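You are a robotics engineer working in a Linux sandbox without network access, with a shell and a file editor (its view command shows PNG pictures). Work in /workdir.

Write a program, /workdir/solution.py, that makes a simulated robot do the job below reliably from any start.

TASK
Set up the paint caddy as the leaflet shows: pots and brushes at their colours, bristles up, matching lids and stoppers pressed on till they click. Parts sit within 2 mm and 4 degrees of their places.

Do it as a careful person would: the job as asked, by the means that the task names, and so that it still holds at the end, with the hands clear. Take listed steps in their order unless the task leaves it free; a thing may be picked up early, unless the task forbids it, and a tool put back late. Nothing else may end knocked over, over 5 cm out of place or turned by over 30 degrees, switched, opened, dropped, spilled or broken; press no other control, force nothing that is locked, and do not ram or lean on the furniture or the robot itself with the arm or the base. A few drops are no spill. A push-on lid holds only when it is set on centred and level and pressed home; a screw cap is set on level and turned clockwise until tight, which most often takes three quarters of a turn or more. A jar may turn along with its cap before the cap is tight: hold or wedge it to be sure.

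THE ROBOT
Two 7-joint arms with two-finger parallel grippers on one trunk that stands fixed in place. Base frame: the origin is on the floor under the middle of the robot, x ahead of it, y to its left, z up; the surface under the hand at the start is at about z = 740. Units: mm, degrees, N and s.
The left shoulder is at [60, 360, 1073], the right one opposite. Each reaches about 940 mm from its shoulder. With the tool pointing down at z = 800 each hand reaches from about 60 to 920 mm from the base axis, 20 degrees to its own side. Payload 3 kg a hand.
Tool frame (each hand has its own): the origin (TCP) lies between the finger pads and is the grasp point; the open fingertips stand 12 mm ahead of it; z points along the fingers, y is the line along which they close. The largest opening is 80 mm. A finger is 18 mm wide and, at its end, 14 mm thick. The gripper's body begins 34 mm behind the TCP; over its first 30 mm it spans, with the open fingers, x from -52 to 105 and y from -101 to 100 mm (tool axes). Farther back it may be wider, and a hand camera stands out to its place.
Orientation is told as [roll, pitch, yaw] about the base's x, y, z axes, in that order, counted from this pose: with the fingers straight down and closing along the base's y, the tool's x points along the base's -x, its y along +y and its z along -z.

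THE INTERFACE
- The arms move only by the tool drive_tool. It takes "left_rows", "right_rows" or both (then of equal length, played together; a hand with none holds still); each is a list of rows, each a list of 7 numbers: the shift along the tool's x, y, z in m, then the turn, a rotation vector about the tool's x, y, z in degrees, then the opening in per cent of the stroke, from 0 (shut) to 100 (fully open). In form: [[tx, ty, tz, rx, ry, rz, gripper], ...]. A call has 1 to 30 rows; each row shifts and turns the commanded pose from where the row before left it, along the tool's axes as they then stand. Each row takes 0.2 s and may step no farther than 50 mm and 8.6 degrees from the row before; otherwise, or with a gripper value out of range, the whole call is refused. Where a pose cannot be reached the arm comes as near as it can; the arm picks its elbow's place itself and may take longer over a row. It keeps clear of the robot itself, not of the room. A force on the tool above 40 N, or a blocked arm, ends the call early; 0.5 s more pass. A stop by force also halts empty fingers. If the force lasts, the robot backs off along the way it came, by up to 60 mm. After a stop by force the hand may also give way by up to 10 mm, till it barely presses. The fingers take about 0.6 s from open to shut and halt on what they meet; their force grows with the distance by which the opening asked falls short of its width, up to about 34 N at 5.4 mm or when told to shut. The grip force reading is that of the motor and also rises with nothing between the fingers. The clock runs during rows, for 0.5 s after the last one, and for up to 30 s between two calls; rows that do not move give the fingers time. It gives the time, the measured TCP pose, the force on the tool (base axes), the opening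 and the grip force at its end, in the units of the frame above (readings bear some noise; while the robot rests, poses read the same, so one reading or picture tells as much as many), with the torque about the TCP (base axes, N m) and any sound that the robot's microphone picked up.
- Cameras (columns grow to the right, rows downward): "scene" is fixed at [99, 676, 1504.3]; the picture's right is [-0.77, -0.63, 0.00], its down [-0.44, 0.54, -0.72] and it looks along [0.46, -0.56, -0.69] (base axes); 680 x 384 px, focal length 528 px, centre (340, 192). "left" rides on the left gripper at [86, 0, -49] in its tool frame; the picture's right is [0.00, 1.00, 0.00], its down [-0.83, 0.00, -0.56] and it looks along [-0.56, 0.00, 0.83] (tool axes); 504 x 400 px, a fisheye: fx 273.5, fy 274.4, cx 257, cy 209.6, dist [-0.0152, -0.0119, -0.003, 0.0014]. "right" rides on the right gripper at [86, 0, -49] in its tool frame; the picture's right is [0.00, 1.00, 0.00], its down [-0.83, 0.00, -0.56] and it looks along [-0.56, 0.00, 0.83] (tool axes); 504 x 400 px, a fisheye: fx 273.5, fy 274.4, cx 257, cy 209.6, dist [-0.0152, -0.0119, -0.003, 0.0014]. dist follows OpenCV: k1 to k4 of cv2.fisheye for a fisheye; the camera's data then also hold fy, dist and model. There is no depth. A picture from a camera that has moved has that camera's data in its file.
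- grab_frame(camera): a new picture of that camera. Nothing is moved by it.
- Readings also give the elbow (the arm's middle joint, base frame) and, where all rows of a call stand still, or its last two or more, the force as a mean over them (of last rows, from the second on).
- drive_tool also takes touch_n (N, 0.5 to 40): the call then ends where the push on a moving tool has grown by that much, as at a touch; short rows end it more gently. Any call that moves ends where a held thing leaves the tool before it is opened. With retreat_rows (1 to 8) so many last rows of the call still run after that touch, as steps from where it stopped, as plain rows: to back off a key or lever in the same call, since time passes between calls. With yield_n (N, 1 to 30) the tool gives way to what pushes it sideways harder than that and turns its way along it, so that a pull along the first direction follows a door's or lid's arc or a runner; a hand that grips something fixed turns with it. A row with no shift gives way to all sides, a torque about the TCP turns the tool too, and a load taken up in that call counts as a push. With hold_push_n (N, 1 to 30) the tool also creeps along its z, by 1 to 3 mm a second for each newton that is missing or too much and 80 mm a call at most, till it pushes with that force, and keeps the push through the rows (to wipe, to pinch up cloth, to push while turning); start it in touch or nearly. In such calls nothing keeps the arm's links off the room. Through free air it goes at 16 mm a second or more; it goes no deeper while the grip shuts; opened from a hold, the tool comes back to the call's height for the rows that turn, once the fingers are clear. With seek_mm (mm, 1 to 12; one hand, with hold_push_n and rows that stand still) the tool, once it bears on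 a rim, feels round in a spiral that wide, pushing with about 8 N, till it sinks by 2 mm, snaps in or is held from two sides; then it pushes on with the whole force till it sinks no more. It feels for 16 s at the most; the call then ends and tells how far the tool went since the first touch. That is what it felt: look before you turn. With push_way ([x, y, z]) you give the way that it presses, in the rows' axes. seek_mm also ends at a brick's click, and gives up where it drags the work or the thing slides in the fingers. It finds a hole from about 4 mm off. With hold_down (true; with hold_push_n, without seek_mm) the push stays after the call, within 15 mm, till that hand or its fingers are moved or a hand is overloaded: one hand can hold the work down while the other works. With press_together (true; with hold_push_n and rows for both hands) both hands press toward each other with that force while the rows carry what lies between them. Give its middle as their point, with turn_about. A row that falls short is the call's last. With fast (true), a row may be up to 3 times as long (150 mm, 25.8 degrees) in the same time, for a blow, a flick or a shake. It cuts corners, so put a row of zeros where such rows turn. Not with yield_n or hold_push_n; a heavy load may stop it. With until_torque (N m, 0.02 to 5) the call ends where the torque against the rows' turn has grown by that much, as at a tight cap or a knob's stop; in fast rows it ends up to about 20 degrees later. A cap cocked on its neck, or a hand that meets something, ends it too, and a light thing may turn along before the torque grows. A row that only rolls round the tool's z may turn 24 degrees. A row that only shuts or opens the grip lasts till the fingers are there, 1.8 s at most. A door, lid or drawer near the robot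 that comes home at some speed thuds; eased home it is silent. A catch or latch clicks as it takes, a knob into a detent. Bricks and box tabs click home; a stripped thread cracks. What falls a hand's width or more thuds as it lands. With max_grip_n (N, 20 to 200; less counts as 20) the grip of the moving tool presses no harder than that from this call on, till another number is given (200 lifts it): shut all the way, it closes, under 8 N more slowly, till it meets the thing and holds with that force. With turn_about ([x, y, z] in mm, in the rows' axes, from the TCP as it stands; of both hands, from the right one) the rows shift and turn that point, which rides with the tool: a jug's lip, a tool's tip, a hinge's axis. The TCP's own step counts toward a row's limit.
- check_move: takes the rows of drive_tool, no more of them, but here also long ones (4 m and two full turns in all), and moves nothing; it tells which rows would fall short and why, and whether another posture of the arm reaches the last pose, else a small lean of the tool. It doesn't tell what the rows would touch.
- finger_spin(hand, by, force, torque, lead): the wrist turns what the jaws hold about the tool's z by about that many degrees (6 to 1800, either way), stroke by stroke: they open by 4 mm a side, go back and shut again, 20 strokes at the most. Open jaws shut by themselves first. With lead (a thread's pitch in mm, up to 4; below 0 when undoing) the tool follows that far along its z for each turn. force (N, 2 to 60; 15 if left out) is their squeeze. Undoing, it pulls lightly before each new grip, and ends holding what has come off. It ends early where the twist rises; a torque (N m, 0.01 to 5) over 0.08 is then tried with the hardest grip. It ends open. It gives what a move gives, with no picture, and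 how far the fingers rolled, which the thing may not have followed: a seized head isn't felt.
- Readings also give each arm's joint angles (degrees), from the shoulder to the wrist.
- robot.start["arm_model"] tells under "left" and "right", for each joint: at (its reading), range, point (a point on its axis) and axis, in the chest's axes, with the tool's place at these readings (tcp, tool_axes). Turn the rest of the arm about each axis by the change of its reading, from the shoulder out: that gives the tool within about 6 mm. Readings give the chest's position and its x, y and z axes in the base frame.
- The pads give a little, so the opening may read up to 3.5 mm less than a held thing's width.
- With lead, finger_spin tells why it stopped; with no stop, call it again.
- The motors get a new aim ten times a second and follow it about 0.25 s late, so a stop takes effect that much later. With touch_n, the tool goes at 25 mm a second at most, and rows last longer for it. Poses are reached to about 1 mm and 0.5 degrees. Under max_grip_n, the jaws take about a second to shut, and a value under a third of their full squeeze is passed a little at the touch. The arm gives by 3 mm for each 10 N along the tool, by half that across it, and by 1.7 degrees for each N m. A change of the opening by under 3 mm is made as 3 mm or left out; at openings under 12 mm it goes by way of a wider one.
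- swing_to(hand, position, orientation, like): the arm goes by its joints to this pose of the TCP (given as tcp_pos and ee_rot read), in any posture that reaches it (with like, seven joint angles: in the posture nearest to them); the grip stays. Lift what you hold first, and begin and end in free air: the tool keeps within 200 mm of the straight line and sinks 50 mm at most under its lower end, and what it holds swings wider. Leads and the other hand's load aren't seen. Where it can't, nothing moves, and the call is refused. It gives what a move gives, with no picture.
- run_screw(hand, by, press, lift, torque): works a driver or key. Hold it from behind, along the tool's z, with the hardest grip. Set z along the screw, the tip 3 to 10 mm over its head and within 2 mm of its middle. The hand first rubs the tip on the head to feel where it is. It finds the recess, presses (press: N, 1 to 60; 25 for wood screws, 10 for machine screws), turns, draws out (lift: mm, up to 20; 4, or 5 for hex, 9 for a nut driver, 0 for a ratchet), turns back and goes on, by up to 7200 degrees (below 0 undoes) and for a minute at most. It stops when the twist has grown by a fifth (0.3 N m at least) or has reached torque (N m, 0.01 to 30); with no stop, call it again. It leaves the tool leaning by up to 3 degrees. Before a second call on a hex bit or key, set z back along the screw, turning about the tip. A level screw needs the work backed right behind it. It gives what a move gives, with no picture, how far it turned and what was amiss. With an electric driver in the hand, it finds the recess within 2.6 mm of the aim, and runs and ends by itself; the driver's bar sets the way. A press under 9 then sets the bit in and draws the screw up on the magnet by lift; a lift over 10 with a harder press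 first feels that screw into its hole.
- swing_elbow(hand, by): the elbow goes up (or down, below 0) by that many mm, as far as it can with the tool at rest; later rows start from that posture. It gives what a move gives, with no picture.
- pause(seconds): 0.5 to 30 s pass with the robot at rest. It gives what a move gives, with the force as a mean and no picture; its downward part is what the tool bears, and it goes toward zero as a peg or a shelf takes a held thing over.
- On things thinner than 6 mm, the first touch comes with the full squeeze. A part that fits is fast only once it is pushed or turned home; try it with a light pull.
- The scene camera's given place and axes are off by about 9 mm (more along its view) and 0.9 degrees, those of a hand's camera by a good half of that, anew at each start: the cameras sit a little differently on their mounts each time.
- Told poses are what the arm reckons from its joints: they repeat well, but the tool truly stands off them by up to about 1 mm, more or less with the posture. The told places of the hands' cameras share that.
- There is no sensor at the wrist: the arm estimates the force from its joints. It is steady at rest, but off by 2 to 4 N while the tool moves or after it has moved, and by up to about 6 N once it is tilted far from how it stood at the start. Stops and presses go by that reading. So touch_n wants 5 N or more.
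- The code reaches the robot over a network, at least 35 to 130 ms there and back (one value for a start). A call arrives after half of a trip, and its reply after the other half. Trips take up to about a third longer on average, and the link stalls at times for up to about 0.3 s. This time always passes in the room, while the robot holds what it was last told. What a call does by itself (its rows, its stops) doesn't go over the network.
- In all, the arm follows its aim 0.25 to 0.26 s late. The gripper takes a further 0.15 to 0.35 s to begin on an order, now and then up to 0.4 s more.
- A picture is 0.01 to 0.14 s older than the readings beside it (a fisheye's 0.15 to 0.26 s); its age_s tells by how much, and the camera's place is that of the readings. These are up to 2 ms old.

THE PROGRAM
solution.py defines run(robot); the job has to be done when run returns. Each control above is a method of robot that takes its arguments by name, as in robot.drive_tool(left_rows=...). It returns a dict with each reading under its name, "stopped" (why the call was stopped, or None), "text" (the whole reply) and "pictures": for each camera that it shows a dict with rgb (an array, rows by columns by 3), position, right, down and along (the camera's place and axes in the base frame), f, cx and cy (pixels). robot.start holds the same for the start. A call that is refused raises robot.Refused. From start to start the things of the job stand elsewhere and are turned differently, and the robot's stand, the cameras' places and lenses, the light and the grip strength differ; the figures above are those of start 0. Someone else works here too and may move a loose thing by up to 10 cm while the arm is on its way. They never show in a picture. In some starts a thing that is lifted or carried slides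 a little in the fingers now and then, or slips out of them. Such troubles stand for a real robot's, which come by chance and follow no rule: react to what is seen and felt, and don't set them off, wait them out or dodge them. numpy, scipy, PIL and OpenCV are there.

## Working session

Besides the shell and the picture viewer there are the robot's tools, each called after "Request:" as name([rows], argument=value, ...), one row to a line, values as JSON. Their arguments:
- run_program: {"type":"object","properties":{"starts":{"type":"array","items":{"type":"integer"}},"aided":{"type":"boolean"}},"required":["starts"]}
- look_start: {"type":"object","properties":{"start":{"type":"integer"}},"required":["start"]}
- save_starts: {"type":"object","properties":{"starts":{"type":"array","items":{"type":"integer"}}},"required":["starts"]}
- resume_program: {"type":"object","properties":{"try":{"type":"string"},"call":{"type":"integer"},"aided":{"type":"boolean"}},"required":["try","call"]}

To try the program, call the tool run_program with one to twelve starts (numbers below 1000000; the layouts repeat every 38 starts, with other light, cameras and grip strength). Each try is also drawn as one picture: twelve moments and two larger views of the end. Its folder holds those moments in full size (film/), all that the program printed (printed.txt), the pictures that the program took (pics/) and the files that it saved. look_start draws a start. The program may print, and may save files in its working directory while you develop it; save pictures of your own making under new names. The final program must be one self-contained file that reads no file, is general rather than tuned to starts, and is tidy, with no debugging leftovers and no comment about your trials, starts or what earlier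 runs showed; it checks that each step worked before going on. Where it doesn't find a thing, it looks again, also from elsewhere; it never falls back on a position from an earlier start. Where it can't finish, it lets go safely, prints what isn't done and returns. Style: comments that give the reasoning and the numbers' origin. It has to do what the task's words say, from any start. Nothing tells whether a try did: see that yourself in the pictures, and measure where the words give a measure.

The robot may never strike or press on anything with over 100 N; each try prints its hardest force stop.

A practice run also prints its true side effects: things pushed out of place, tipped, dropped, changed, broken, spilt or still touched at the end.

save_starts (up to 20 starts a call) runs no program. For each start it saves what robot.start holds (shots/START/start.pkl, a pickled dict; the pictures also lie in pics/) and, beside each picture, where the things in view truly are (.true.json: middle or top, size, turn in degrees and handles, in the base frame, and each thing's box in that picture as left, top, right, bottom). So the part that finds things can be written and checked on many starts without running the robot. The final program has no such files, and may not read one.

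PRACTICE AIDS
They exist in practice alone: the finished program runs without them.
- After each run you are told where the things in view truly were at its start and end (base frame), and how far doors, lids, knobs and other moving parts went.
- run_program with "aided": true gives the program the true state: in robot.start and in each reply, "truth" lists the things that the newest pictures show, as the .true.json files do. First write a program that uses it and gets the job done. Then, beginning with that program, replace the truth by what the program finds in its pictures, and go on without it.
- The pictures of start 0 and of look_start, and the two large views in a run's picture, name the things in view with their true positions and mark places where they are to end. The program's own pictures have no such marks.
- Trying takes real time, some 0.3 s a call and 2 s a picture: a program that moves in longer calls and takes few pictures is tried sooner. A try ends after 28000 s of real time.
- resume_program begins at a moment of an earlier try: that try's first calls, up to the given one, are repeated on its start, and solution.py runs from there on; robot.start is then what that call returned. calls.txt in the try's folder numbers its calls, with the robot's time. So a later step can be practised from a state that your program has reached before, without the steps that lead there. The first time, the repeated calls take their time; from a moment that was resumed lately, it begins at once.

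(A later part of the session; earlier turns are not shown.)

Request:
run_program(starts=[10,19,5,11,12,13,14,16,17,18], aided=true)

```text
start 10: the program ran to its end; ended at 990 s after 648 calls; force stops 0; side effects: none; picture: runs/017_start10/film.png
truly, at the start (base frame, mm): paint caddy middle [630.0, 5.0, 761.0], turned -90.0 degrees; non-spill pot middle [705.0, 227.0, 775.0], turned -90.0 degrees; chubby brush middle [789.0, 28.0, 764.0], turned -90.0 degrees; non-spill pot middle [565.0, 233.0, 775.0], turned -1.0 degrees; chubby brush middle [789.0, -64.0, 764.0], turned -90.0 degrees; non-spill pot middle [712.0, 344.0, 775.0], turned 44.0 degrees; chubby brush middle [789.0, -18.0, 764.0], turned -90.0 degrees; non-spill pot middle [574.0, 310.0, 775.0], turned -141.0 degrees; chubby brush middle [789.0, 74.0, 764.0], turned -90.0 degrees; funnel lid middle [591.0, -355.0, 753.0], turned 50.0 degrees; pot stopper middle [851.0, -191.0, 758.0], turned -51.0 degrees; funnel lid middle [685.0, -350.0, 753.0], turned -73.0 degrees; pot stopper middle [755.0, -139.0, 758.0], turned 159.0 degrees; funnel lid middle [573.0, -209.0, 753.0], turned -121.0 degrees; pot stopper middle [811.0, 204.0, 758.0], turned -32.0 degrees; funnel lid middle [705.0, -217.0, 753.0], turned 0.0 degrees
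truly, at the end (base frame, mm): paint caddy middle [631.0, 5.0, 761.0], turned -90.0 degrees; non-spill pot middle [615.0, 119.0, 783.0], turned 106.0 degrees; chubby brush middle [673.0, 120.0, 821.0], turned 41.0 degrees; non-spill pot middle [615.0, 43.0, 783.0], turned 152.0 degrees; chubby brush middle [673.0, 43.0, 821.0], turned 56.0 degrees; non-spill pot middle [615.0, -32.0, 783.0], turned 80.0 degrees; chubby brush middle [674.0, -32.0, 822.0], turned 38.0 degrees; non-spill pot middle [616.0, -109.0, 783.0], turned 44.0 degrees; chubby brush middle [673.0, -108.0, 821.0], turned -111.0 degrees; funnel lid middle [615.0, 119.0, 808.0], turned -86.0 degrees; pot stopper middle [615.0, 119.0, 817.0], turned 26.0 degrees; funnel lid middle [615.0, 43.0, 808.0], turned -20.0 degrees; pot stopper middle [615.0, 43.0, 817.0], turned 179.0 degrees; funnel lid middle [615.0, -32.0, 808.0], turned -89.0 degrees; pot stopper middle [615.0, -32.0, 817.0], turned -157.0 degrees; funnel lid middle [616.0, -109.0, 808.0], turned -26.0 degrees
246 red lid: there is less room round it than it seemed
648 The caddy is set up.

start 19: the program ran to its end; ended at 1101 s after 681 calls; force stops 0; side effects: none; picture: runs/017_start19/film.png
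truly, at the start (base frame, mm): paint caddy middle [630.0, 155.0, 761.0], turned -90.0 degrees; non-spill pot middle [689.0, 359.0, 775.0], turned 11.0 degrees; chubby brush middle [789.0, 178.0, 764.0], turned -90.0 degrees; non-spill pot middle [615.0, 377.0, 775.0], turned -90.0 degrees; chubby brush middle [789.0, 86.0, 764.0], turned -90.0 degrees; non-spill pot middle [712.0, 503.0, 775.0], turned 67.0 degrees; chubby brush middle [789.0, 132.0, 764.0], turned -90.0 degrees; non-spill pot middle [595.0, 446.0, 775.0], turned 176.0 degrees; chubby brush middle [789.0, 224.0, 764.0], turned -90.0 degrees; funnel lid middle [572.0, -207.0, 751.0], turned -84.0 degrees; pot stopper middle [854.0, -52.0, 758.0], turned -99.0 degrees; funnel lid middle [739.0, -169.0, 753.0], turned 26.0 degrees; pot stopper middle [763.0, 18.0, 758.0], turned -117.0 degrees; funnel lid middle [586.0, -75.0, 753.0], turned -37.0 degrees; pot stopper middle [882.0, 269.0, 753.0], turned 101.0 degrees; funnel lid middle [705.0, -67.0, 753.0], turned 0.0 degrees
truly, at the end (base frame, mm): paint caddy middle [631.0, 156.0, 761.0], turned -90.0 degrees; non-spill pot middle [614.0, 270.0, 783.0], turned -147.0 degrees; chubby brush middle [672.0, 270.0, 821.0], turned -126.0 degrees; non-spill pot middle [614.0, 193.0, 783.0], turned -159.0 degrees; chubby brush middle [672.0, 194.0, 821.0], turned -127.0 degrees; non-spill pot middle [615.0, 118.0, 783.0], turned 54.0 degrees; chubby brush middle [673.0, 118.0, 821.0], turned -141.0 degrees; non-spill pot middle [615.0, 42.0, 783.0], turned 93.0 degrees; chubby brush middle [673.0, 42.0, 821.0], turned -8.0 degrees; funnel lid middle [614.0, 270.0, 808.0], turned -5.0 degrees; pot stopper middle [614.0, 270.0, 817.0], turned -167.0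 degrees; funnel lid middle [614.0, 193.0, 808.0], turned -30.0 degrees; pot stopper middle [614.0, 193.0, 817.0], turned 7.0 degrees; funnel lid middle [615.0, 118.0, 808.0], turned -170.0 degrees; pot stopper middle [615.0, 118.0, 817.0], turned -52.0 degrees; funnel lid middle [615.0, 42.0, 808.0], turned 63.0 degrees
67 blue pot: the fingers met something on their way
75 blue pot: it is not where it was
323 green stopper: no hand has the reach and the room for it
427 red stopper: it did not go home
436 red stopper: it does not sit in the fingers as it should
681 The caddy is set up.

start 5: the program ran to its end; ended at 901 s after 592 calls; force stops 0; side effects: none; picture: runs/017_start5/film.png
truly, at the start (base frame, mm): paint caddy middle [580.0, 105.0, 761.0], turned -90.0 degrees; non-spill pot middle [709.0, 328.0, 775.0], turned 124.0 degrees; chubby brush middle [739.0, 128.0, 764.0], turned -90.0 degrees; non-spill pot middle [620.0, 310.0, 775.0], turned -37.0 degrees; chubby brush middle [739.0, 36.0, 764.0], turned -90.0 degrees; non-spill pot middle [703.0, 412.0, 775.0], turned 167.0 degrees; chubby brush middle [739.0, 82.0, 764.0], turned -90.0 degrees; non-spill pot middle [582.0, 398.0, 775.0], turned 8.0 degrees; chubby brush middle [739.0, 174.0, 764.0], turned -90.0 degrees; funnel lid middle [543.0, -235.0, 753.0], turned -166.0 degrees; pot stopper middle [807.0, -70.0, 758.0], turned -64.0 degrees; funnel lid middle [702.0, -221.0, 753.0], turned -53.0 degrees; pot stopper middle [745.0, -40.0, 758.0], turned 0.0 degrees; funnel lid middle [524.0, -113.0, 753.0], turned -58.0 degrees; pot stopper middle [773.0, 228.0, 758.0], turned 133.0 degrees; funnel lid middle [655.0, -117.0, 753.0], turned 0.0 degrees
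truly, at the end (base frame, mm): paint caddy middle [581.0, 105.0, 761.0], turned -91.0 degrees; non-spill pot middle [567.0, 220.0, 783.0], turned 113.0 degrees; chubby brush middle [624.0, 218.0, 821.0], turned 38.0 degrees; non-spill pot middle [565.0, 144.0, 783.0], turned -155.0 degrees; chubby brush middle [623.0, 142.0, 821.0], turned -143.0 degrees; non-spill pot middle [564.0, 68.0, 783.0], turned 33.0 degrees; chubby brush middle [622.0, 67.0, 821.0], turned -68.0 degrees; non-spill pot middle [563.0, -8.0, 783.0], turned -143.0 degrees; chubby brush middle [621.0, -9.0, 821.0], turned 140.0 degrees; funnel lid middle [567.0, 220.0, 808.0], turned -37.0 degrees; pot stopper middle [567.0, 220.0, 817.0], turned 67.0 degrees; funnel lid middle [565.0, 144.0, 808.0], turned 60.0 degrees; pot stopper middle [565.0, 144.0, 817.0], turned -19.0 degrees; funnel lid middle [564.0, 68.0, 808.0], turned 10.0 degrees; pot stopper middle [564.0, 68.0, 817.0], turned 34.0 degrees; funnel lid middle [563.0, -8.0, 808.0], turned -14.0 degrees
592 The caddy is set up.

start 11: the program ran to its end; ended at 944 s after 597 calls; force stops 0; side effects: none; picture: runs/017_start11/film.png
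truly, at the start (base frame, mm): paint caddy middle [643.0, 5.0, 761.0], turned -91.0 degrees; non-spill pot middle [721.0, 226.0, 775.0], turned -91.0 degrees; chubby brush middle [803.0, 26.0, 764.0], turned -91.0 degrees; non-spill pot middle [513.0, 233.0, 769.0], turned -55.0 degrees; chubby brush middle [802.0, -66.0, 764.0], turned -91.0 degrees; non-spill pot middle [707.0, 312.0, 775.0], turned -97.0 degrees; chubby brush middle [802.0, -20.0, 764.0], turned -91.0 degrees; non-spill pot middle [631.0, 349.0, 775.0], turned -66.0 degrees; chubby brush middle [803.0, 72.0, 764.0], turned -91.0 degrees; funnel lid middle [617.0, -369.0, 752.0], turned -18.0 degrees; pot stopper middle [819.0, -171.0, 758.0], turned -90.0 degrees; funnel lid middle [725.0, -343.0, 753.0], turned -4.0 degrees; pot stopper middle [765.0, -149.0, 758.0], turned 67.0 degrees; funnel lid middle [577.0, -198.0, 753.0], turned 0.0 degrees; pot stopper middle [810.0, 148.0, 758.0], turned -1.0 degrees; funnel lid middle [716.0, -218.0, 753.0], turned -1.0 degrees
truly, at the end (base frame, mm): paint caddy middle [645.0, 4.0, 761.0], turned -91.0 degrees; non-spill pot middle [630.0, 119.0, 783.0], turned -89.0 degrees; chubby brush middle [687.0, 118.0, 821.0], turned 64.0 degrees; non-spill pot middle [629.0, 43.0, 783.0], turned 68.0 degrees; chubby brush middle [687.0, 42.0, 821.0], turned -154.0 degrees; non-spill pot middle [629.0, -34.0, 783.0], turned 161.0 degrees; chubby brush middle [687.0, -34.0, 821.0], turned -148.0 degrees; non-spill pot middle [628.0, -110.0, 783.0], turned -27.0 degrees; chubby brush middle [686.0, -110.0, 821.0], turned -26.0 degrees; funnel lid middle [630.0, 119.0, 808.0], turned 44.0 degrees; pot stopper middle [630.0, 119.0, 817.0], turned -151.0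 degrees; funnel lid middle [629.0, 43.0, 808.0], turned 49.0 degrees; pot stopper middle [629.0, 43.0, 817.0], turned -65.0 degrees; funnel lid middle [629.0, -34.0, 808.0], turned -79.0 degrees; pot stopper middle [629.0, -34.0, 817.0], turned 19.0 degrees; funnel lid middle [628.0, -110.0, 808.0], turned -116.0 degrees
597 The caddy is set up.

start 12: the program ran to its end; ended at 951 s after 607 calls; force stops 0; side effects: none; picture: runs/017_start12/film.png
truly, at the start (base frame, mm): paint caddy middle [580.0, 105.0, 761.0], turned -90.0 degrees; non-spill pot middle [655.0, 327.0, 775.0], turned -90.0 degrees; chubby brush middle [739.0, 128.0, 764.0], turned -90.0 degrees; non-spill pot middle [586.0, 331.0, 775.0], turned -91.0 degrees; chubby brush middle [739.0, 36.0, 764.0], turned -90.0 degrees; non-spill pot middle [671.0, 430.0, 775.0], turned 124.0 degrees; chubby brush middle [739.0, 82.0, 764.0], turned -90.0 degrees; non-spill pot middle [576.0, 454.0, 775.0], turned 178.0 degrees; chubby brush middle [739.0, 174.0, 764.0], turned -90.0 degrees; funnel lid middle [534.0, -258.0, 752.0], turned 176.0 degrees; pot stopper middle [745.0, -105.0, 758.0], turned 0.0 degrees; funnel lid middle [675.0, -204.0, 753.0], turned 142.0 degrees; pot stopper middle [710.0, -52.0, 758.0], turned 144.0 degrees; funnel lid middle [521.0, -125.0, 753.0], turned -144.0 degrees; pot stopper middle [795.0, 228.0, 758.0], turned 97.0 degrees; funnel lid middle [655.0, -117.0, 753.0], turned 0.0 degrees
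truly, at the end (base frame, mm): paint caddy middle [581.0, 106.0, 761.0], turned -90.0 degrees; non-spill pot middle [565.0, 220.0, 783.0], turned 166.0 degrees; chubby brush middle [623.0, 220.0, 821.0], turned 34.0 degrees; non-spill pot middle [565.0, 143.0, 783.0], turned -102.0 degrees; chubby brush middle [623.0, 144.0, 821.0], turned 141.0 degrees; non-spill pot middle [564.0, 67.0, 783.0], turned -77.0 degrees; chubby brush middle [623.0, 67.0, 822.0], turned 140.0 degrees; non-spill pot middle [565.0, -8.0, 783.0], turned -49.0 degrees; chubby brush middle [622.0, -9.0, 821.0], turned -11.0 degrees; funnel lid middle [565.0, 220.0, 808.0], turned -119.0 degrees; pot stopper middle [565.0, 220.0, 817.0], turned -47.0 degrees; funnel lid middle [565.0, 143.0, 808.0], turned -96.0 degrees; pot stopper middle [565.0, 143.0, 817.0], turned -106.0 degrees; funnel lid middle [564.0, 67.0, 808.0], turned -29.0 degrees; pot stopper middle [564.0, 67.0, 817.0], turned 74.0 degrees; funnel lid middle [565.0, -8.0, 808.0], turned -113.0 degrees
365 red stopper: the jaws did not meet it
373 red stopper: it is not where it was
607 The caddy is set up.

start 13: the program ran to its end; ended at 950 s after 611 calls; force stops 0; side effects: none; picture: runs/017_start13/film.png
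truly, at the start (base frame, mm): paint caddy middle [574.0, 114.0, 761.0], turned -64.0 degrees; non-spill pot middle [705.0, 327.0, 775.0], turned -90.0 degrees; chubby brush middle [789.0, 128.0, 764.0], turned -90.0 degrees; non-spill pot middle [624.0, 349.0, 775.0], turned 56.0 degrees; chubby brush middle [789.0, 36.0, 764.0], turned -90.0 degrees; non-spill pot middle [766.0, 448.0, 775.0], turned -162.0 degrees; chubby brush middle [789.0, 82.0, 764.0], turned -90.0 degrees; non-spill pot middle [583.0, 454.0, 775.0], turned 109.0 degrees; chubby brush middle [789.0, 174.0, 764.0], turned -90.0 degrees; funnel lid middle [583.0, -244.0, 753.0], turned -44.0 degrees; pot stopper middle [838.0, -107.0, 758.0], turned 56.0 degrees; funnel lid middle [734.0, -246.0, 753.0], turned 86.0 degrees; pot stopper middle [795.0, -40.0, 758.0], turned 0.0 degrees; funnel lid middle [596.0, -126.0, 753.0], turned -130.0 degrees; pot stopper middle [835.0, 258.0, 758.0], turned 151.0 degrees; funnel lid middle [705.0, -117.0, 753.0], turned 0.0 degrees
truly, at the end (base frame, mm): paint caddy middle [575.0, 114.0, 761.0], turned -64.0 degrees; non-spill pot middle [511.0, 210.0, 783.0], turned 85.0 degrees; chubby brush middle [563.0, 235.0, 821.0], turned -121.0 degrees; non-spill pot middle [544.0, 141.0, 783.0], turned 146.0 degrees; chubby brush middle [597.0, 167.0, 821.0], turned -46.0 degrees; non-spill pot middle [578.0, 73.0, 783.0], turned 14.0 degrees; chubby brush middle [630.0, 99.0, 821.0], turned -45.0 degrees; non-spill pot middle [610.0, 5.0, 783.0], turned -91.0 degrees; chubby brush middle [663.0, 30.0, 821.0], turned -46.0 degrees; funnel lid middle [511.0, 210.0, 808.0], turned -138.0 degrees; pot stopper middle [511.0, 210.0, 817.0], turned 159.0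 degrees; funnel lid middle [544.0, 141.0, 808.0], turned -100.0 degrees; pot stopper middle [544.0, 141.0, 817.0], turned 126.0 degrees; funnel lid middle [578.0, 73.0, 808.0], turned 80.0 degrees; pot stopper middle [578.0, 73.0, 817.0], turned 135.0 degrees; funnel lid middle [610.0, 5.0, 808.0], turned -169.0 degrees
69 blue pot: the left arm was stopped: stopped in row 5 (left hand): the held thing left the tool; the commanded 
70 blue pot: it has slipped out of the fingers
452 yellow brush: no hand has the reach and the room for it
611 The caddy is set up.

start 14: the program ran to its end; ended at 997 s after 629 calls; force stops 0; side effects: none; picture: runs/017_start14/film.png
truly, at the start (base frame, mm): paint caddy middle [633.0, 106.0, 761.0], turned -89.0 degrees; non-spill pot middle [704.0, 329.0, 775.0], turned -89.0 degrees; chubby brush middle [792.0, 132.0, 764.0], turned -89.0 degrees; non-spill pot middle [617.0, 342.0, 775.0], turned -103.0 degrees; chubby brush middle [794.0, 40.0, 764.0], turned -89.0 degrees; non-spill pot middle [702.0, 419.0, 775.0], turned -89.0 degrees; chubby brush middle [793.0, 86.0, 764.0], turned -89.0 degrees; non-spill pot middle [592.0, 450.0, 775.0], turned -46.0 degrees; chubby brush middle [791.0, 178.0, 764.0], turned -89.0 degrees; funnel lid middle [575.0, -197.0, 753.0], turned 170.0 degrees; pot stopper middle [856.0, -65.0, 758.0], turned 120.0 degrees; funnel lid middle [680.0, -246.0, 753.0], turned 9.0 degrees; pot stopper middle [729.0, -19.0, 758.0], turned 74.0 degrees; funnel lid middle [562.0, -100.0, 753.0], turned -106.0 degrees; pot stopper middle [750.0, 267.0, 758.0], turned 117.0 degrees; funnel lid middle [712.0, -115.0, 753.0], turned 1.0 degrees
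truly, at the end (base frame, mm): paint caddy middle [636.0, 108.0, 761.0], turned -90.0 degrees; non-spill pot middle [621.0, 222.0, 783.0], turned 151.0 degrees; chubby brush middle [678.0, 222.0, 821.0], turned -129.0 degrees; non-spill pot middle [620.0, 146.0, 783.0], turned 19.0 degrees; chubby brush middle [679.0, 146.0, 821.0], turned -82.0 degrees; non-spill pot middle [621.0, 70.0, 783.0], turned -117.0 degrees; chubby brush middle [678.0, 70.0, 821.0], turned 143.0 degrees; non-spill pot middle [621.0, -6.0, 783.0], turned -119.0 degrees; chubby brush middle [679.0, -6.0, 821.0], turned 142.0 degrees; funnel lid middle [621.0, 222.0, 808.0], turned -40.0 degrees; pot stopper middle [621.0, 222.0, 817.0], turned -25.0 degrees; funnel lid middle [620.0, 146.0, 808.0], turned 172.0 degrees; pot stopper middle [620.0, 146.0, 817.0], turned -177.0 degrees; funnel lid middle [621.0, 70.0, 808.0], turned -73.0 degrees; pot stopper middle [621.0, 70.0, 817.0], turned -37.0 degrees; funnel lid middle [621.0, -6.0, 808.0], turned -22.0 degrees
380 red stopper: it did not go home
389 red stopper: it does not sit in the fingers as it should
629 The caddy is set up.

start 16: the program ran to its end; ended at 978 s after 608 calls; force stops 0; side effects: none; picture: runs/017_start16/film.png
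truly, at the start (base frame, mm): paint caddy middle [470.0, 154.0, 760.0], turned 1.0 degrees; non-spill pot middle [655.0, 377.0, 775.0], turned -90.0 degrees; chubby brush middle [739.0, 178.0, 764.0], turned -90.0 degrees; non-spill pot middle [530.0, 342.0, 775.0], turned 88.0 degrees; chubby brush middle [739.0, 86.0, 764.0], turned -90.0 degrees; non-spill pot middle [693.0, 479.0, 775.0], turned 5.0 degrees; chubby brush middle [739.0, 132.0, 764.0], turned -90.0 degrees; non-spill pot middle [529.0, 473.0, 775.0], turned -178.0 degrees; chubby brush middle [739.0, 224.0, 764.0], turned -90.0 degrees; funnel lid middle [564.0, -180.0, 753.0], turned -105.0 degrees; pot stopper middle [765.0, -58.0, 758.0], turned 112.0 degrees; funnel lid middle [704.0, -136.0, 753.0], turned 133.0 degrees; pot stopper middle [745.0, 10.0, 758.0], turned 0.0 degrees; funnel lid middle [542.0, -93.0, 753.0], turned 80.0 degrees; pot stopper middle [749.0, 320.0, 758.0], turned -105.0 degrees; funnel lid middle [671.0, -50.0, 753.0], turned 82.0 degrees
truly, at the end (base frame, mm): paint caddy middle [470.0, 154.0, 760.0], turned 1.0 degrees; non-spill pot middle [355.0, 136.0, 778.0], turned 27.0 degrees; chubby brush middle [353.0, 194.0, 817.0], turned 1.0 degrees; non-spill pot middle [432.0, 137.0, 781.0], turned 83.0 degrees; chubby brush middle [429.0, 195.0, 819.0], turned 0.0 degrees; non-spill pot middle [507.0, 139.0, 783.0], turned -78.0 degrees; chubby brush middle [502.0, 197.0, 821.0], turned -89.0 degrees; non-spill pot middle [583.0, 140.0, 785.0], turned -2.0 degrees; chubby brush middle [581.0, 198.0, 824.0], turned 0.0 degrees; funnel lid middle [354.0, 136.0, 803.0], turned 112.0 degrees; pot stopper middle [354.0, 136.0, 812.0], turned 7.0 degrees;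 funnel lid middle [431.0, 137.0, 805.0], turned -146.0 degrees; pot stopper middle [431.0, 137.0, 814.0], turned 16.0 degrees; funnel lid middle [506.0, 139.0, 808.0], turned -24.0 degrees; pot stopper middle [506.0, 139.0, 817.0], turned -67.0 degrees; funnel lid middle [583.0, 140.0, 810.0], turned -24.0 degrees
367 red stopper: it is not where it was
608 The caddy is set up.

start 17: the program ran to its end; ended at 1280 s after 863 calls; force stops 0; side effects: none; picture: runs/017_start17/film.png
truly, at the start (base frame, mm): paint caddy middle [581.0, 186.0, 760.0], turned -170.0 degrees; non-spill pot middle [741.0, 337.0, 775.0], turned 129.0 degrees; chubby brush middle [838.0, 189.0, 764.0], turned -89.0 degrees; non-spill pot middle [617.0, 384.0, 775.0], turned -99.0 degrees; chubby brush middle [839.0, 97.0, 764.0], turned -89.0 degrees; non-spill pot middle [791.0, 500.0, 775.0], turned -63.0 degrees; chubby brush middle [838.0, 143.0, 764.0], turned -89.0 degrees; non-spill pot middle [703.0, 505.0, 775.0], turned -4.0 degrees; chubby brush middle [837.0, 235.0, 764.0], turned -89.0 degrees; funnel lid middle [654.0, -157.0, 753.0], turned -165.0 degrees; pot stopper middle [847.0, -44.0, 758.0], turned 1.0 degrees; funnel lid middle [810.0, -143.0, 753.0], turned 38.0 degrees; pot stopper middle [846.0, 21.0, 758.0], turned 1.0 degrees; funnel lid middle [637.0, -12.0, 753.0], turned -142.0 degrees; pot stopper middle [841.0, 311.0, 758.0], turned 1.0 degrees; funnel lid middle [753.0, 5.0, 753.0], turned 104.0 degrees
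truly, at the end (base frame, mm): paint caddy middle [581.0, 187.0, 760.0], turned -170.0 degrees; non-spill pot middle [690.0, 222.0, 786.0], turned 61.0 degrees; chubby brush middle [698.0, 165.0, 824.0], turned 120.0 degrees; non-spill pot middle [615.0, 209.0, 783.0], turned 113.0 degrees; chubby brush middle [458.0, -28.0, 747.0], turned -90.0 degrees; non-spill pot middle [540.0, 196.0, 781.0], turned 146.0 degrees; chubby brush middle [549.0, 138.0, 820.0], turned 165.0 degrees; non-spill pot middle [466.0, 183.0, 779.0], turned -142.0 degrees; chubby brush middle [474.0, 125.0, 817.0], turned 92.0 degrees; funnel lid middle [689.0, 222.0, 810.0], turned 88.0 degrees; pot stopper middle [689.0, 222.0, 819.0], turned 19.0 degrees; funnel lid middle [614.0, 209.0, 808.0], turned -103.0 degrees; pot stopper middle [614.0, 209.0, 817.0], turned -162.0 degrees; funnel lid middle [539.0, 196.0, 806.0], turned 133.0 degrees; pot stopper middle [539.0, 196.0, 815.0], turned 39.0 degrees; funnel lid middle [465.0, 183.0, 803.0], turned -92.0 degrees
227 yellow lid: the jaws did not meet it
235 yellow lid: it is not where it was
542 yellow brush: the fingers met something on their way
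561 yellow brush: the jaws did not meet it
579 yellow brush: no hand has the reach and the room for it
589 yellow brush: no hand has the reach and the room for it
863 Not done: yellow brush

start 18: the program ran to its end; ended at 931 s after 587 calls; force stops 0; side effects: none; picture: runs/017_start18/film.png
truly, at the start (base frame, mm): paint caddy middle [542.0, 130.0, 760.0], turned -168.0 degrees; non-spill pot middle [711.0, 321.0, 775.0], turned -90.0 degrees; chubby brush middle [794.0, 121.0, 764.0], turned -90.0 degrees; non-spill pot middle [550.0, 317.0, 773.0], turned 118.0 degrees; chubby brush middle [794.0, 29.0, 764.0], turned -90.0 degrees; non-spill pot middle [744.0, 412.0, 775.0], turned 55.0 degrees; chubby brush middle [794.0, 75.0, 764.0], turned -90.0 degrees; non-spill pot middle [582.0, 428.0, 775.0], turned 3.0 degrees; chubby brush middle [795.0, 167.0, 764.0], turned -90.0 degrees; funnel lid middle [569.0, -269.0, 751.0], turned 46.0 degrees; pot stopper middle [801.0, -99.0, 758.0], turned 10.0 degrees; funnel lid middle [711.0, -258.0, 753.0], turned -177.0 degrees; pot stopper middle [794.0, -26.0, 758.0], turned -94.0 degrees; funnel lid middle [491.0, -38.0, 747.0], turned 144.0 degrees; pot stopper middle [830.0, 219.0, 758.0], turned -35.0 degrees; funnel lid middle [698.0, -80.0, 753.0], turned 131.0 degrees
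truly, at the end (base frame, mm): paint caddy middle [542.0, 131.0, 760.0], turned -168.0 degrees; non-spill pot middle [649.0, 170.0, 786.0], turned -175.0 degrees; chubby brush middle [660.0, 113.0, 825.0], turned 164.0 degrees; non-spill pot middle [575.0, 155.0, 783.0], turned -68.0 degrees; chubby brush middle [586.0, 98.0, 822.0], turned 164.0 degrees; non-spill pot middle [500.0, 139.0, 781.0], turned -49.0 degrees; chubby brush middle [509.0, 82.0, 820.0], turned -1.0 degrees; non-spill pot middle [426.0, 124.0, 779.0], turned -118.0 degrees; chubby brush middle [437.0, 67.0, 817.0], turned 88.0 degrees; funnel lid middle [649.0, 170.0, 810.0], turned -130.0 degrees; pot stopper middle [648.0, 170.0, 819.0], turned -176.0 degrees; funnel lid middle [574.0, 155.0, 808.0], turned 72.0 degrees; pot stopper middle [574.0, 155.0, 817.0], turned 26.0 degrees; funnel lid middle [500.0, 139.0, 806.0], turned 54.0 degrees; pot stopper middle [499.0, 139.0, 815.0], turned -68.0 degrees; funnel lid middle [426.0, 124.0, 803.0], turned 147.0 degrees
587 The caddy is set up.
```

```bash
cd /workdir; ls; wc -l src/*.py; ls dev; cat dev/mk.sh; cat dev/sum.sh; ls -d */ | head -50
```

```text
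__pycache__
dev
pics
runs
shots
solution.py
src
start0
v
  305 src/a_geometry.py
  280 src/b_vision.py
  167 src/c_arm.py
  210 src/d_scene.py
  247 src/e_plan.py
  449 src/f_job.py
 1658 total
base.py
cam.py
dbg.py
e1.py
e2.py
e3.py
ed.py
look.py
m_cam_cl.pk
m_cam_cr.pk
m_tool_cl.pk
m_tool_cr.pk
mk.sh
mont.py
mounts1.pk
off.py
replay.py
rp.py
show.py
stats.py
sum.sh
t1.py
t10.py
t11.py
t12.py
t13.py
t14.py
t2.py
t3.py
t4.py
t5.py
t6.py
t7.py
t8.py
t9.py
x1.py
#!/bin/bash
cd /workdir; cat src/*.py dev/dbg.py "$@" > solution.py; python -m py_compile solution.py
#!/bin/bash
# condensed view of runs: dev/sum.sh 015
for d in /workdir/runs/$1*; do echo "== $(basename $d)"; grep -E "^ *[0-9]+ (blue|green|yellow|red|the )|Not done|Traceback|Error|NOT FOUND|survey|seek|\[[0-9]+ " $d/trace.txt | grep -v "heard: snap$" | grep -v "since the first touch: [^|]*$" | cut -c1-${W:-190} | head -${N:-30}; done
__pycache__/
dev/
pics/
runs/
shots/
src/
start0/
v/
```

```bash
cd /workdir; cat src/f_job.py
```

```text
# --------------------------------------------------------------------------------------------------- job

TRIES = 4                   # troubles with one part before the next one has its turn
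STEPS = 16                  # steps in one such turn; a part takes two to five when all goes well
ROUNDS = 3                  # turns that each part gets within its step of the leaflet
OBLIQUE = (-30, -15)        # pitches of the tool at which its camera sees upright things from the side
PRESSES = (28.0, 36.0)      # push fits take up to about 25 N; the robot stops by itself at 40


class Job:
    def __init__(self, robot):
        self.robot = robot
        self.readings = dict(robot.start)
        self.arms = {hand: Arm(robot, hand, self.readings) for hand in HANDS}
        self.scene = Scene()
        self.planner = Planner(self.scene, self.arms)

    # ---- moving and looking

    def try_travel(self, arm, goal):
        """Through free air to a pose, if there is a way; the other arm makes room unless it holds out a part."""
        other = self.planner.other(arm)
        if not other.load:
            self.park(other)
        path = self.planner.path(arm, goal)
        if path is None:
            self.park(arm)
            path = self.planner.path(arm, goal)
        if path:
            arm.move(*path)
        return bool(path)

    def travel(self, arm, goal):
        if not self.try_travel(arm, goal):
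            raise Trouble(f"the {arm.name} arm finds no way")

    def park(self, arm):
        if np.linalg.norm(arm.pose.p - arm.park.p) > 30:
            path = self.planner.path(arm, arm.park)
            if path is None:                        # high over everything, the joints may go their own way
                arm.move(arm.pose.moved(max(1060 - arm.pose.p[2], 0) * UP))
            else:
                arm.move(*path)
        arm.reset_posture()

    def view(self, arm, picture):
        carried = [a.load.at(a.load.pose) for a in self.arms.values() if a.load]
        return View(arm.camera, picture["rgb"], arm.pose, arm.solids()[:2] + self.planner.other(arm).solids(), carried)

    def look(self, arm):
        return self.view(arm, self.robot.grab_frame(camera=arm.name)["pictures"][arm.name])

    def look_at(self, point, distance, arm=None, **wishes):
        """A view of the point as a list, which is empty if no hand can get one."""
        arms = [arm] if arm else [a for a in self.arms.values() if a.load] or self.arms.values()
        options = [option for a in arms for option in self.planner.viewpoints(a, point, distance, **wishes)]
        for _, arm, tool in sorted(options, key=lambda option: option[0])[:4]:
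            if self.try_travel(arm, tool):
                return [self.look(arm)]
        return []

    def look_around(self, point, distance, count=2, **wishes):
        views = []
        for _ in range(count):
            views += self.look_at(point, distance, unlike=[view.eye.z for view in views], **wishes)
        return views

    def sweep(self, around):
        """Pairs of views of `around`, and then of the whole table, the nearest spots first."""
        spots = [(x, y, MAT_Z) for x in (350, 560, 760) for y in (-400, -170, 60, 290, 520)]
        for spot in sorted(np.array([(*around[:2], MAT_Z)] + spots), key=lambda s: np.linalg.norm(s - around)):
            yield self.look_around(spot, 320)

    # ---- finding things

    def find_caddy(self, views, around):
        for views in itertools.chain([views], self.sweep(around)):
            matches = [search_caddy(view, MAT_Z + CADDY_SIZE[2]) for view in views]
            score, pose = max(matches, key=lambda match: match[0], default=(0, None))
            if score > 0.27:                        # the rings score 0.3 and more, other patterns under 0.25
                return pose
        raise Trouble("the caddy is nowhere to be seen")

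    def measure_caddy(self):
        """Find the caddy anew after it has been moved."""
        scene = self.scene
        views = self.look_around(scene.caddy.pose.p, 280, 3)
        guesses = itertools.chain([scene.caddy.pose], (search_caddy(view, scene.caddy.pose.p[2])[1] for view in views))
        before = scene.caddy.pose
        for guess in guesses:
            scene.set_caddy(guess)
            for spans in ([10, 8, 6], [4, 2, 1]):
                seen = Caddy(scene.caddy.pose)
                agree = fit(seen, views, scene.solids(scene.caddy), spans, [15, 15, 4, 3, 3, 5])
                scene.set_caddy(seen.pose)
            if agree > GOOD_FIT:
                scene.notice_changes(views)
                return
        scene.set_caddy(before)
        raise Trouble("the caddy cannot be made out")

    def calibrate(self, views):
        """Find the caddy and fit it and both cameras' mounts to views from all round; returns those views."""
        scene = self.scene
        between_hands = np.mean([arm.pose.p for arm in self.arms.values()], 0)
        caddy = scene.caddy = Caddy(self.find_caddy(views, between_hands))
        # Till they are measured, the leaflets are taken to stand right behind the caddy.
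        scene.leaflet_x = caddy.pose.place(caddy.skin(400))[:, 0].max() + 20
        views = []
        for arm in self.arms.values():
            # A camera's shift and turn on its mount only come apart if the views differ in way and distance.
            for along, distance in ((0, 300), (60, 230), (-60, 230), (0, 210), (-80, 260), (80, 260)):
                unlike = [view.eye.z for view in views if view.camera is arm.camera]
                views += self.look_at(caddy.pose.place((0, along, 0)), distance, arm, unlike=unlike, variety=45.0)
                if len(views) == 1:
                    caddy.pose = self.find_caddy(views, caddy.pose.p)
        for spans in ([10, 8, 6], [4, 3], [2, 1.5, 1]):
            fit(caddy, views, [], spans, [20, 20, 5, 3, 3, 5], calibrate=True)
        return views

    def survey(self):
        """Calibrate on the caddy, then find the leaflets, the parts and the bare table."""
        scene = self.scene
        first = views = [self.view(arm, self.robot.start["pictures"][arm.name]) for arm in self.arms.values()]
        for _ in range(3):                          # the views disagree if the caddy was moved between them
            views = self.calibrate(views[-2:])
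            if sum(scene.confirms(scene.caddy, view) for view in views) >= max(len(views) - 1, 8):
                break
            for arm in self.arms.values():
                arm.camera.mount = CAMERA_MOUNT
        else:
            raise Trouble("the views of the caddy do not agree")
        scene.leaflet_x = search_leaflets(first + views, scene.leaflet_x - 20)
        for y, arm in ((-200, "right"), (-50, "right"), (200, "left"), (380, "left")):
            views += self.look_at(np.array([scene.leaflet_x - 130, y, MAT_Z]), 300, self.arms[arm])
        scene.notice_changes(first + views)
        scene.map_table(first + views)
        for part in scene.parts:                    # a part that has not been seen could be run into
            if part.pose is None:
                self.find(part)

    def find(self, part):
        for views in self.sweep(part.last_seen if part.last_seen is not None else self.scene.caddy.pose.p):
            self.scene.notice_changes(views)
            self.scene.map_table(views)
            if part.pose:
                return True
        return False

    # ---- handling a part

    def close_on(self, arm, part):
        """Shut the jaws and check by their opening that they hold the part; returns how it sits in them."""
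        arm.grip(0)
        hold = centred(arm.pose.inverse() @ part.pose)
        height = hold.local(PAD_MIDDLE * UP)[2]
        widths = [2 * r for r0, r1, h0, h1 in part.cones if h0 - 10 < height < h1 + 10 for r in (r0, r1)]
        if not min(widths) - 4 < arm.width < max(widths) + 2.5:             # the pads give by up to 3.5 mm
            arm.grip(OPENING[part.kind])
            arm.move(arm.pose.moved(-STAND_OFF * arm.pose.z), step=15.0)
            raise Trouble("the jaws did not meet it")
        return hold

    def approach(self, arm, tool, way):
        """Feel the way to a grip against `way`; the later legs take out the error of the first."""
        for back, gain in ((14, 1.0), (6, 0.6), (0, 0.4)):
            for force in (8.0, 12.0):               # the force reading drifts by some newtons, so ask twice
                error = tool.p + back * way - arm.pose.p
                stopped = arm.feel(gain * error + (1 - gain) * (error @ way) * way, force, step=10.0)
                if not stopped:
                    break
            if stopped and np.linalg.norm(arm.pose.p - tool.p) > 4:
                arm.move(arm.pose.moved(STAND_OFF * way), step=15.0)
                raise Trouble("the fingers met something on their way")
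        if stopped:
            arm.move(arm.pose.moved(1.0 * way))

    def take_up(self, part, may_relay):
        """Look at the part from two sides, grip it and lift it; returns the step that is to follow."""
        scene = self.scene
        plan = self.planner.pick(part, may_relay)
        if not plan:                                # perhaps it, or a neighbour, does not lie as it seemed to
            views = self.look_around(part.middle, 200, 3)
            scene.measure(part, views)
            scene.map_table(views)
            raise Trouble("no hand has the reach and the room for it")
        arm, grip, tool, step = plan
        if abs(arm.joints[2]) > 50:                 # the elbow has wandered far to one side
            self.park(arm)
        arm.grip(OPENING[part.kind])
        believed = part.at(part.pose)
        above = tool.moved(STAND_OFF * way_up(part))
        views = self.look_at(part.middle, 200, arm, unlike=[(above @ CAMERA_MOUNT).z, -UP], variety=45.0)
        self.travel(arm, above)
        views.append(self.look(arm))
        scene.measure(part, views)
        if part.pose is None or np.linalg.norm(part.middle - believed.middle) > 15 \
                or degrees_between(part.pose.z, believed.pose.z) > 15:
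            raise Trouble("it is not where it was")
        if scene.is_gone(scene.caddy, views[-1:]):
            self.measure_caddy()
            raise Trouble("the caddy has been moved")
        tool, way = aligned(tool, grip.hold, part.pose), way_up(part)
        if self.planner.room([tool], arm.opening, [part])[0] < 0:
            raise Trouble("there is less room round it than it seemed")
        arm.move(tool.moved(STAND_OFF * way))
        self.approach(arm, tool, way)
        part.hold, arm.load = self.close_on(arm, part), part
        part.placing = grip.placing
        arm.move(arm.pose.moved(35 * way), step=12.0)
        return step

    def let_go(self, arm, way):
        """Ease off, open, and draw back along `way`."""
        part = arm.load
        for _ in range(3):
            if arm.force @ way > 7:
                arm.move(arm.pose.moved(GIVE * (arm.force @ way) * way))
        arm.load = part.hold = None
        arm.grip(OPENING[part.kind])
        arm.move(arm.pose.moved((STAND_OFF + 20) * way), step=15.0)

    def measure_hold(self, arm, views, needed):
        """See how the part sits in the fingers, as it may have slid or swung; returns whether the fit is that good."""
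        part = arm.load
        for view in views:
            view.carried = []
        best = (needed, None)
        for slid in (0, 8, 16):
            trial = part.at(part.pose.moved(-slid * UP))
            if part.kind == "brush":
                slide_along(trial, views, self.scene.solids())
            agree = fit(trial, views, self.scene.solids(), [7, 4, 2, 1], [2, 0.5, 3, 0.7, 4, 0.7], arm.pose)
            best = max(best, (agree, trial.pose), key=lambda b: b[0])
            if agree > 0.6:
                break
        if best[1]:
            part.pose, part.hold = best[1], arm.pose.inverse() @ best[1]
        for view in views:
            view.carried = [part.at(part.pose)]
        return bool(best[1])

    def hand_over(self, giver, onward):
        """Pass the part to the other hand, which takes it by a grip that suits what is to follow."""
        part, taker = giver.load, self.planner.other(giver)
        cost, grip, give, take = self.planner.meeting(giver, part, self.planner.takeovers(part, part.hold, onward))
        if np.isinf(cost):
            raise Trouble("the hands find no way to pass it")
        self.travel(giver, give)
        taker.grip(OPENING[part.kind])
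        self.travel(taker, take.moved(-STAND_OFF * take.z))
        if not self.measure_hold(giver, [self.look(giver), self.look(taker)], 0.35):
            raise Trouble("it does not sit in the fingers as it should")
        take = aligned(take, grip.hold, part.pose)
        taker.move(take.moved(-0.6 * STAND_OFF * take.z))
        self.approach(taker, take, -take.z)
        part.hold = self.close_on(taker, part)
        giver.load, taker.load, part.placing = None, part, grip.placing
        giver.grip(OPENING[part.kind])
        giver.move(giver.pose.moved(-STAND_OFF * giver.pose.z), step=20.0)
        self.park(giver)

    def set_down(self, arm):
        """Leave the part on a free spot of the table, where either hand can take it anew."""
        part, other = arm.load, self.planner.other(arm)
        grip = Grip(part.hold, part.placing)
        _, tool = self.planner.set_downs(arm, part, [grip])[grip]
        if tool is None:                            # as with a brush that is held upright
            self.hand_over(arm, self.planner.set_downs(other, part, grips(part.kind)))
            return
        self.travel(arm, tool.moved(35 * UP))
        if not arm.feel(tool.p + 8 * UP - arm.pose.p, 6.0):
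            arm.feel(-16 * UP, 6.0, step=1.2)       # the table is hard: any faster, and the touch is a knock
        self.let_go(arm, UP)

    def abandon(self, arm):
        """The last resort: lower the part as it is held, on a free spot if there is a way to one, and let go."""
        part, spot = arm.load, self.scene.free_spot(arm.load)
        with self.reported(part):
            if spot is not None:
                self.travel(arm, arm.pose.moved(spot + (part.extent + 60) * UP - part.middle))
        with self.reported(part):
            arm.feel((TABLE_Z - 5 - part.pose.place(part.skin())[:, 2].min()) * UP, 6.0)
            self.let_go(arm, UP)
        part.last_seen, part.pose, part.hold, arm.load = arm.pose.p, None, None, None
        arm.grip(FULL_OPENING)

    def hover(self, arm, with_care):
        """Bring the part over its place and measure it and the caddy there; returns the tool's pose at the seat."""
        part, scene = arm.load, self.scene
        grip = Grip(part.hold, True)
        for last_try in (False, True):
            _, tool = self.planner.seatings(arm, part, [grip])[grip]
            if tool is None:
                raise Trouble("the hand cannot bring it to its place")
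            self.travel(arm, tool.moved((ENTRY[part.kind] + HOVER[part.kind]) * scene.caddy.pose.z))
            views = [self.look(arm)]
            # The hand's own camera sees an upright brush end-on, and cannot tell its swing from its slide.
            if with_care or part.kind == "brush" or not self.measure_hold(arm, views, 0.6):
                x, other = arm.pose.R[:, 0], self.planner.other(arm)
                views += self.look_at(part.pose.place(part.painted[-1][3] / 2 * UP), 280, other,
                                      unlike=[x - UP, -x - UP], variety=50.0, pitches=OBLIQUE)
                self.park(other)
                if not self.measure_hold(arm, views, 0.4):
                    raise Trouble("it does not sit in the fingers as it should")
            if scene.track_caddy(views) > (0.35 if last_try else 0.6):
                return tool
            self.measure_caddy()
        raise Trouble("the caddy cannot be made out")

    def insert(self, arm, with_care):
        """Feel the part into its place; press a lid or a stopper till it clicks."""
        part, scene = arm.load, self.scene
        entry, push_fit = ENTRY[part.kind], part.kind in ("lid", "stopper")
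        tool = self.hover(arm, with_care)
        seat = scene.caddy.seat(part)

        def short():
            return (part.pose.p - seat.p) @ seat.z

        arm.clicked = False
        arm.move(aligned(tool, part.hold, seat).moved((entry + 24) * seat.z), step=20.0)
        # The joints stick by up to a millimetre, so full corrections overshoot; shrinking ones settle to 0.5.
        for gap, gain in ((14, 0.7), (8, 0.5), (3, 0.4)):
            aside = seat.p + short() * seat.z - part.pose.p
            if arm.feel(gain * aside - (short() - entry - gap) * seat.z):
                break
        arm.feel(-(short() + 6) * seat.z, 7.0, step=3.0)
        print("   touch", aside, short(), arm.clicked)
        if short() > 3 and (push_fit or short() < entry - 8):       # a chamfer or a tight hole takes a little more
            arm.feel(-(short() + 6) * seat.z, 11.0, step=3.0)
            print("   again", short(), arm.clicked, arm.force)
        if short() > entry / 2:                     # it stands on the rim
            arm.seek(-seat.z, 10.0)
            print("   seek", part.pose.p - seat.p, arm.clicked, arm.force)
        for force in PRESSES:
            if push_fit and short() < entry / 2 + 1 and not arm.clicked:
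                arm.move(arm.pose.moved(GIVE * max(arm.force @ seat.z, 0) * seat.z))
                arm.feel(-(short() + 12 + GIVE * force) * seat.z, force, step=2.0)
                print("   press", part.pose.p - seat.p, arm.clicked, arm.force)
        if not (arm.clicked if push_fit else short() < entry / 3):
            arm.move(arm.pose.moved((entry + 35) * seat.z), step=10.0)
            raise Trouble("it did not go home")
        self.let_go(arm, seat.z)
        part.home, part.pose = True, seat
        self.check([part], [self.look(arm)])

    def check(self, parts, views):
        """See that parts that were put in are still there; a doubt has to hold up in two more views."""
        scene = self.scene
        if scene.track_caddy(views) < 0.35:
            self.measure_caddy()
        for part in parts:
            print("   seated", part, part.home and scene.is_seated(part, views))
            if part.home and scene.is_seated(part, views) is False:
                more = self.look_around(part.middle, 250, pitches=OBLIQUE)
                scene.track_caddy(more)
                if scene.is_seated(part, more) is False:
                    print(f"{part}: it is not in its place")
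                    part.home, part.last_seen = False, part.middle
                    if scene.refit(part, more) < GOOD_FIT:
                        scene.search(part, more)

    # ---- the whole job

    @contextlib.contextmanager
    def reported(self, subject):
        """Tell of a trouble instead of ending on it."""
        try:
            yield
        except (Trouble, self.robot.Refused) as trouble:
            print(f"{subject}: {trouble}")

    def holder(self):
        """The arm that holds a part, if any; shut jaws show that it has slipped out."""
        for arm in self.arms.values():
            part = arm.load
            if part and arm.width < 2 * min(min(cone[:2]) for cone in part.cones) - 4:
                print(f"{part}: it has slipped out of the fingers")
                part.last_seen = arm.pose.p
                arm.load = part.hold = part.pose = None
                arm.grip(OPENING[part.kind])
        return next((arm for arm in self.arms.values() if arm.load), None)

    def finish(self, part):
        """Bring one part home, step by step; after a trouble, go on from wherever that has left it."""
        troubles = relays = in_hand = 0
        step = None
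        for _ in range(STEPS):
            arm = self.holder()
            if part.home or (in_hand >= TRIES if arm else troubles >= TRIES):
                break
            try:
                if arm is None:
                    if part.pose is None and not self.find(part):
                        return print(f"{part}: it is nowhere to be seen")
                    part.last_seen, in_hand = part.middle, 0
                    step = self.take_up(part, may_relay=relays < 2)
                elif step == "relay" or in_hand >= 2:
                    relays += 1
                    self.set_down(arm)
                elif part.placing:
                    self.insert(arm, with_care=in_hand > 0)
                else:
                    self.hand_over(arm, self.planner.seatings(self.planner.other(arm), part, grips(part.kind)))
            except (Trouble, self.robot.Refused) as trouble:
                print(f"{part}: {trouble}")
                troubles, in_hand = troubles + 1, in_hand + 1
                self.readings.update(self.robot.pause(seconds=1.0))     # emptied jaws shut, a fallen part rests
        if self.holder():
            self.abandon(self.holder())

    def due(self, kind):
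        """The parts of this step that are not home and have what they sit on, in a good order."""
        scene = self.scene
        base = {"lid": "pot", "stopper": "lid", "brush": None, "pot": None}[kind]
        parts = [part for part in scene.parts
                 if part.kind == kind and not part.home and (not base or scene.part(base, part.colour).home)]
        if kind == "brush" and scene.rack:          # a standing brush would be in the way of a hand at the rack
            rack = np.mean([piece.middle for piece in scene.rack], 0)
            parts.sort(key=lambda part: -np.linalg.norm(scene.caddy.seat(part).p - rack))
        return parts

    def work(self):
        """The leaflet's steps in their order, then a last look; what that finds amiss is done once more."""
        for _ in range(2):
            for kind, _ in itertools.product(KINDS, range(ROUNDS)):
                for part in self.due(kind):
                    self.finish(part)
            with self.reported("the last look"):
                ends = [self.scene.caddy.pose.place((0, along, 50)) for along in (-HOLE_PITCH, HOLE_PITCH)]
                views = [view for end in ends for view in self.look_around(end, 300, pitches=OBLIQUE)]
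                self.check(self.scene.parts, views)
            if all(part.home for part in self.scene.parts):
                break


def run(robot):
    job = Job(robot)
    with job.reported("the job"):
        job.survey()
        job.work()
    for arm in job.arms.values():
        with job.reported(f"the {arm.name} arm"):
            job.park(arm)
    missing = [str(part) for part in job.scene.parts if not part.home]
    print("Not done: " + ", ".join(missing) if missing else "The caddy is set up.")
```

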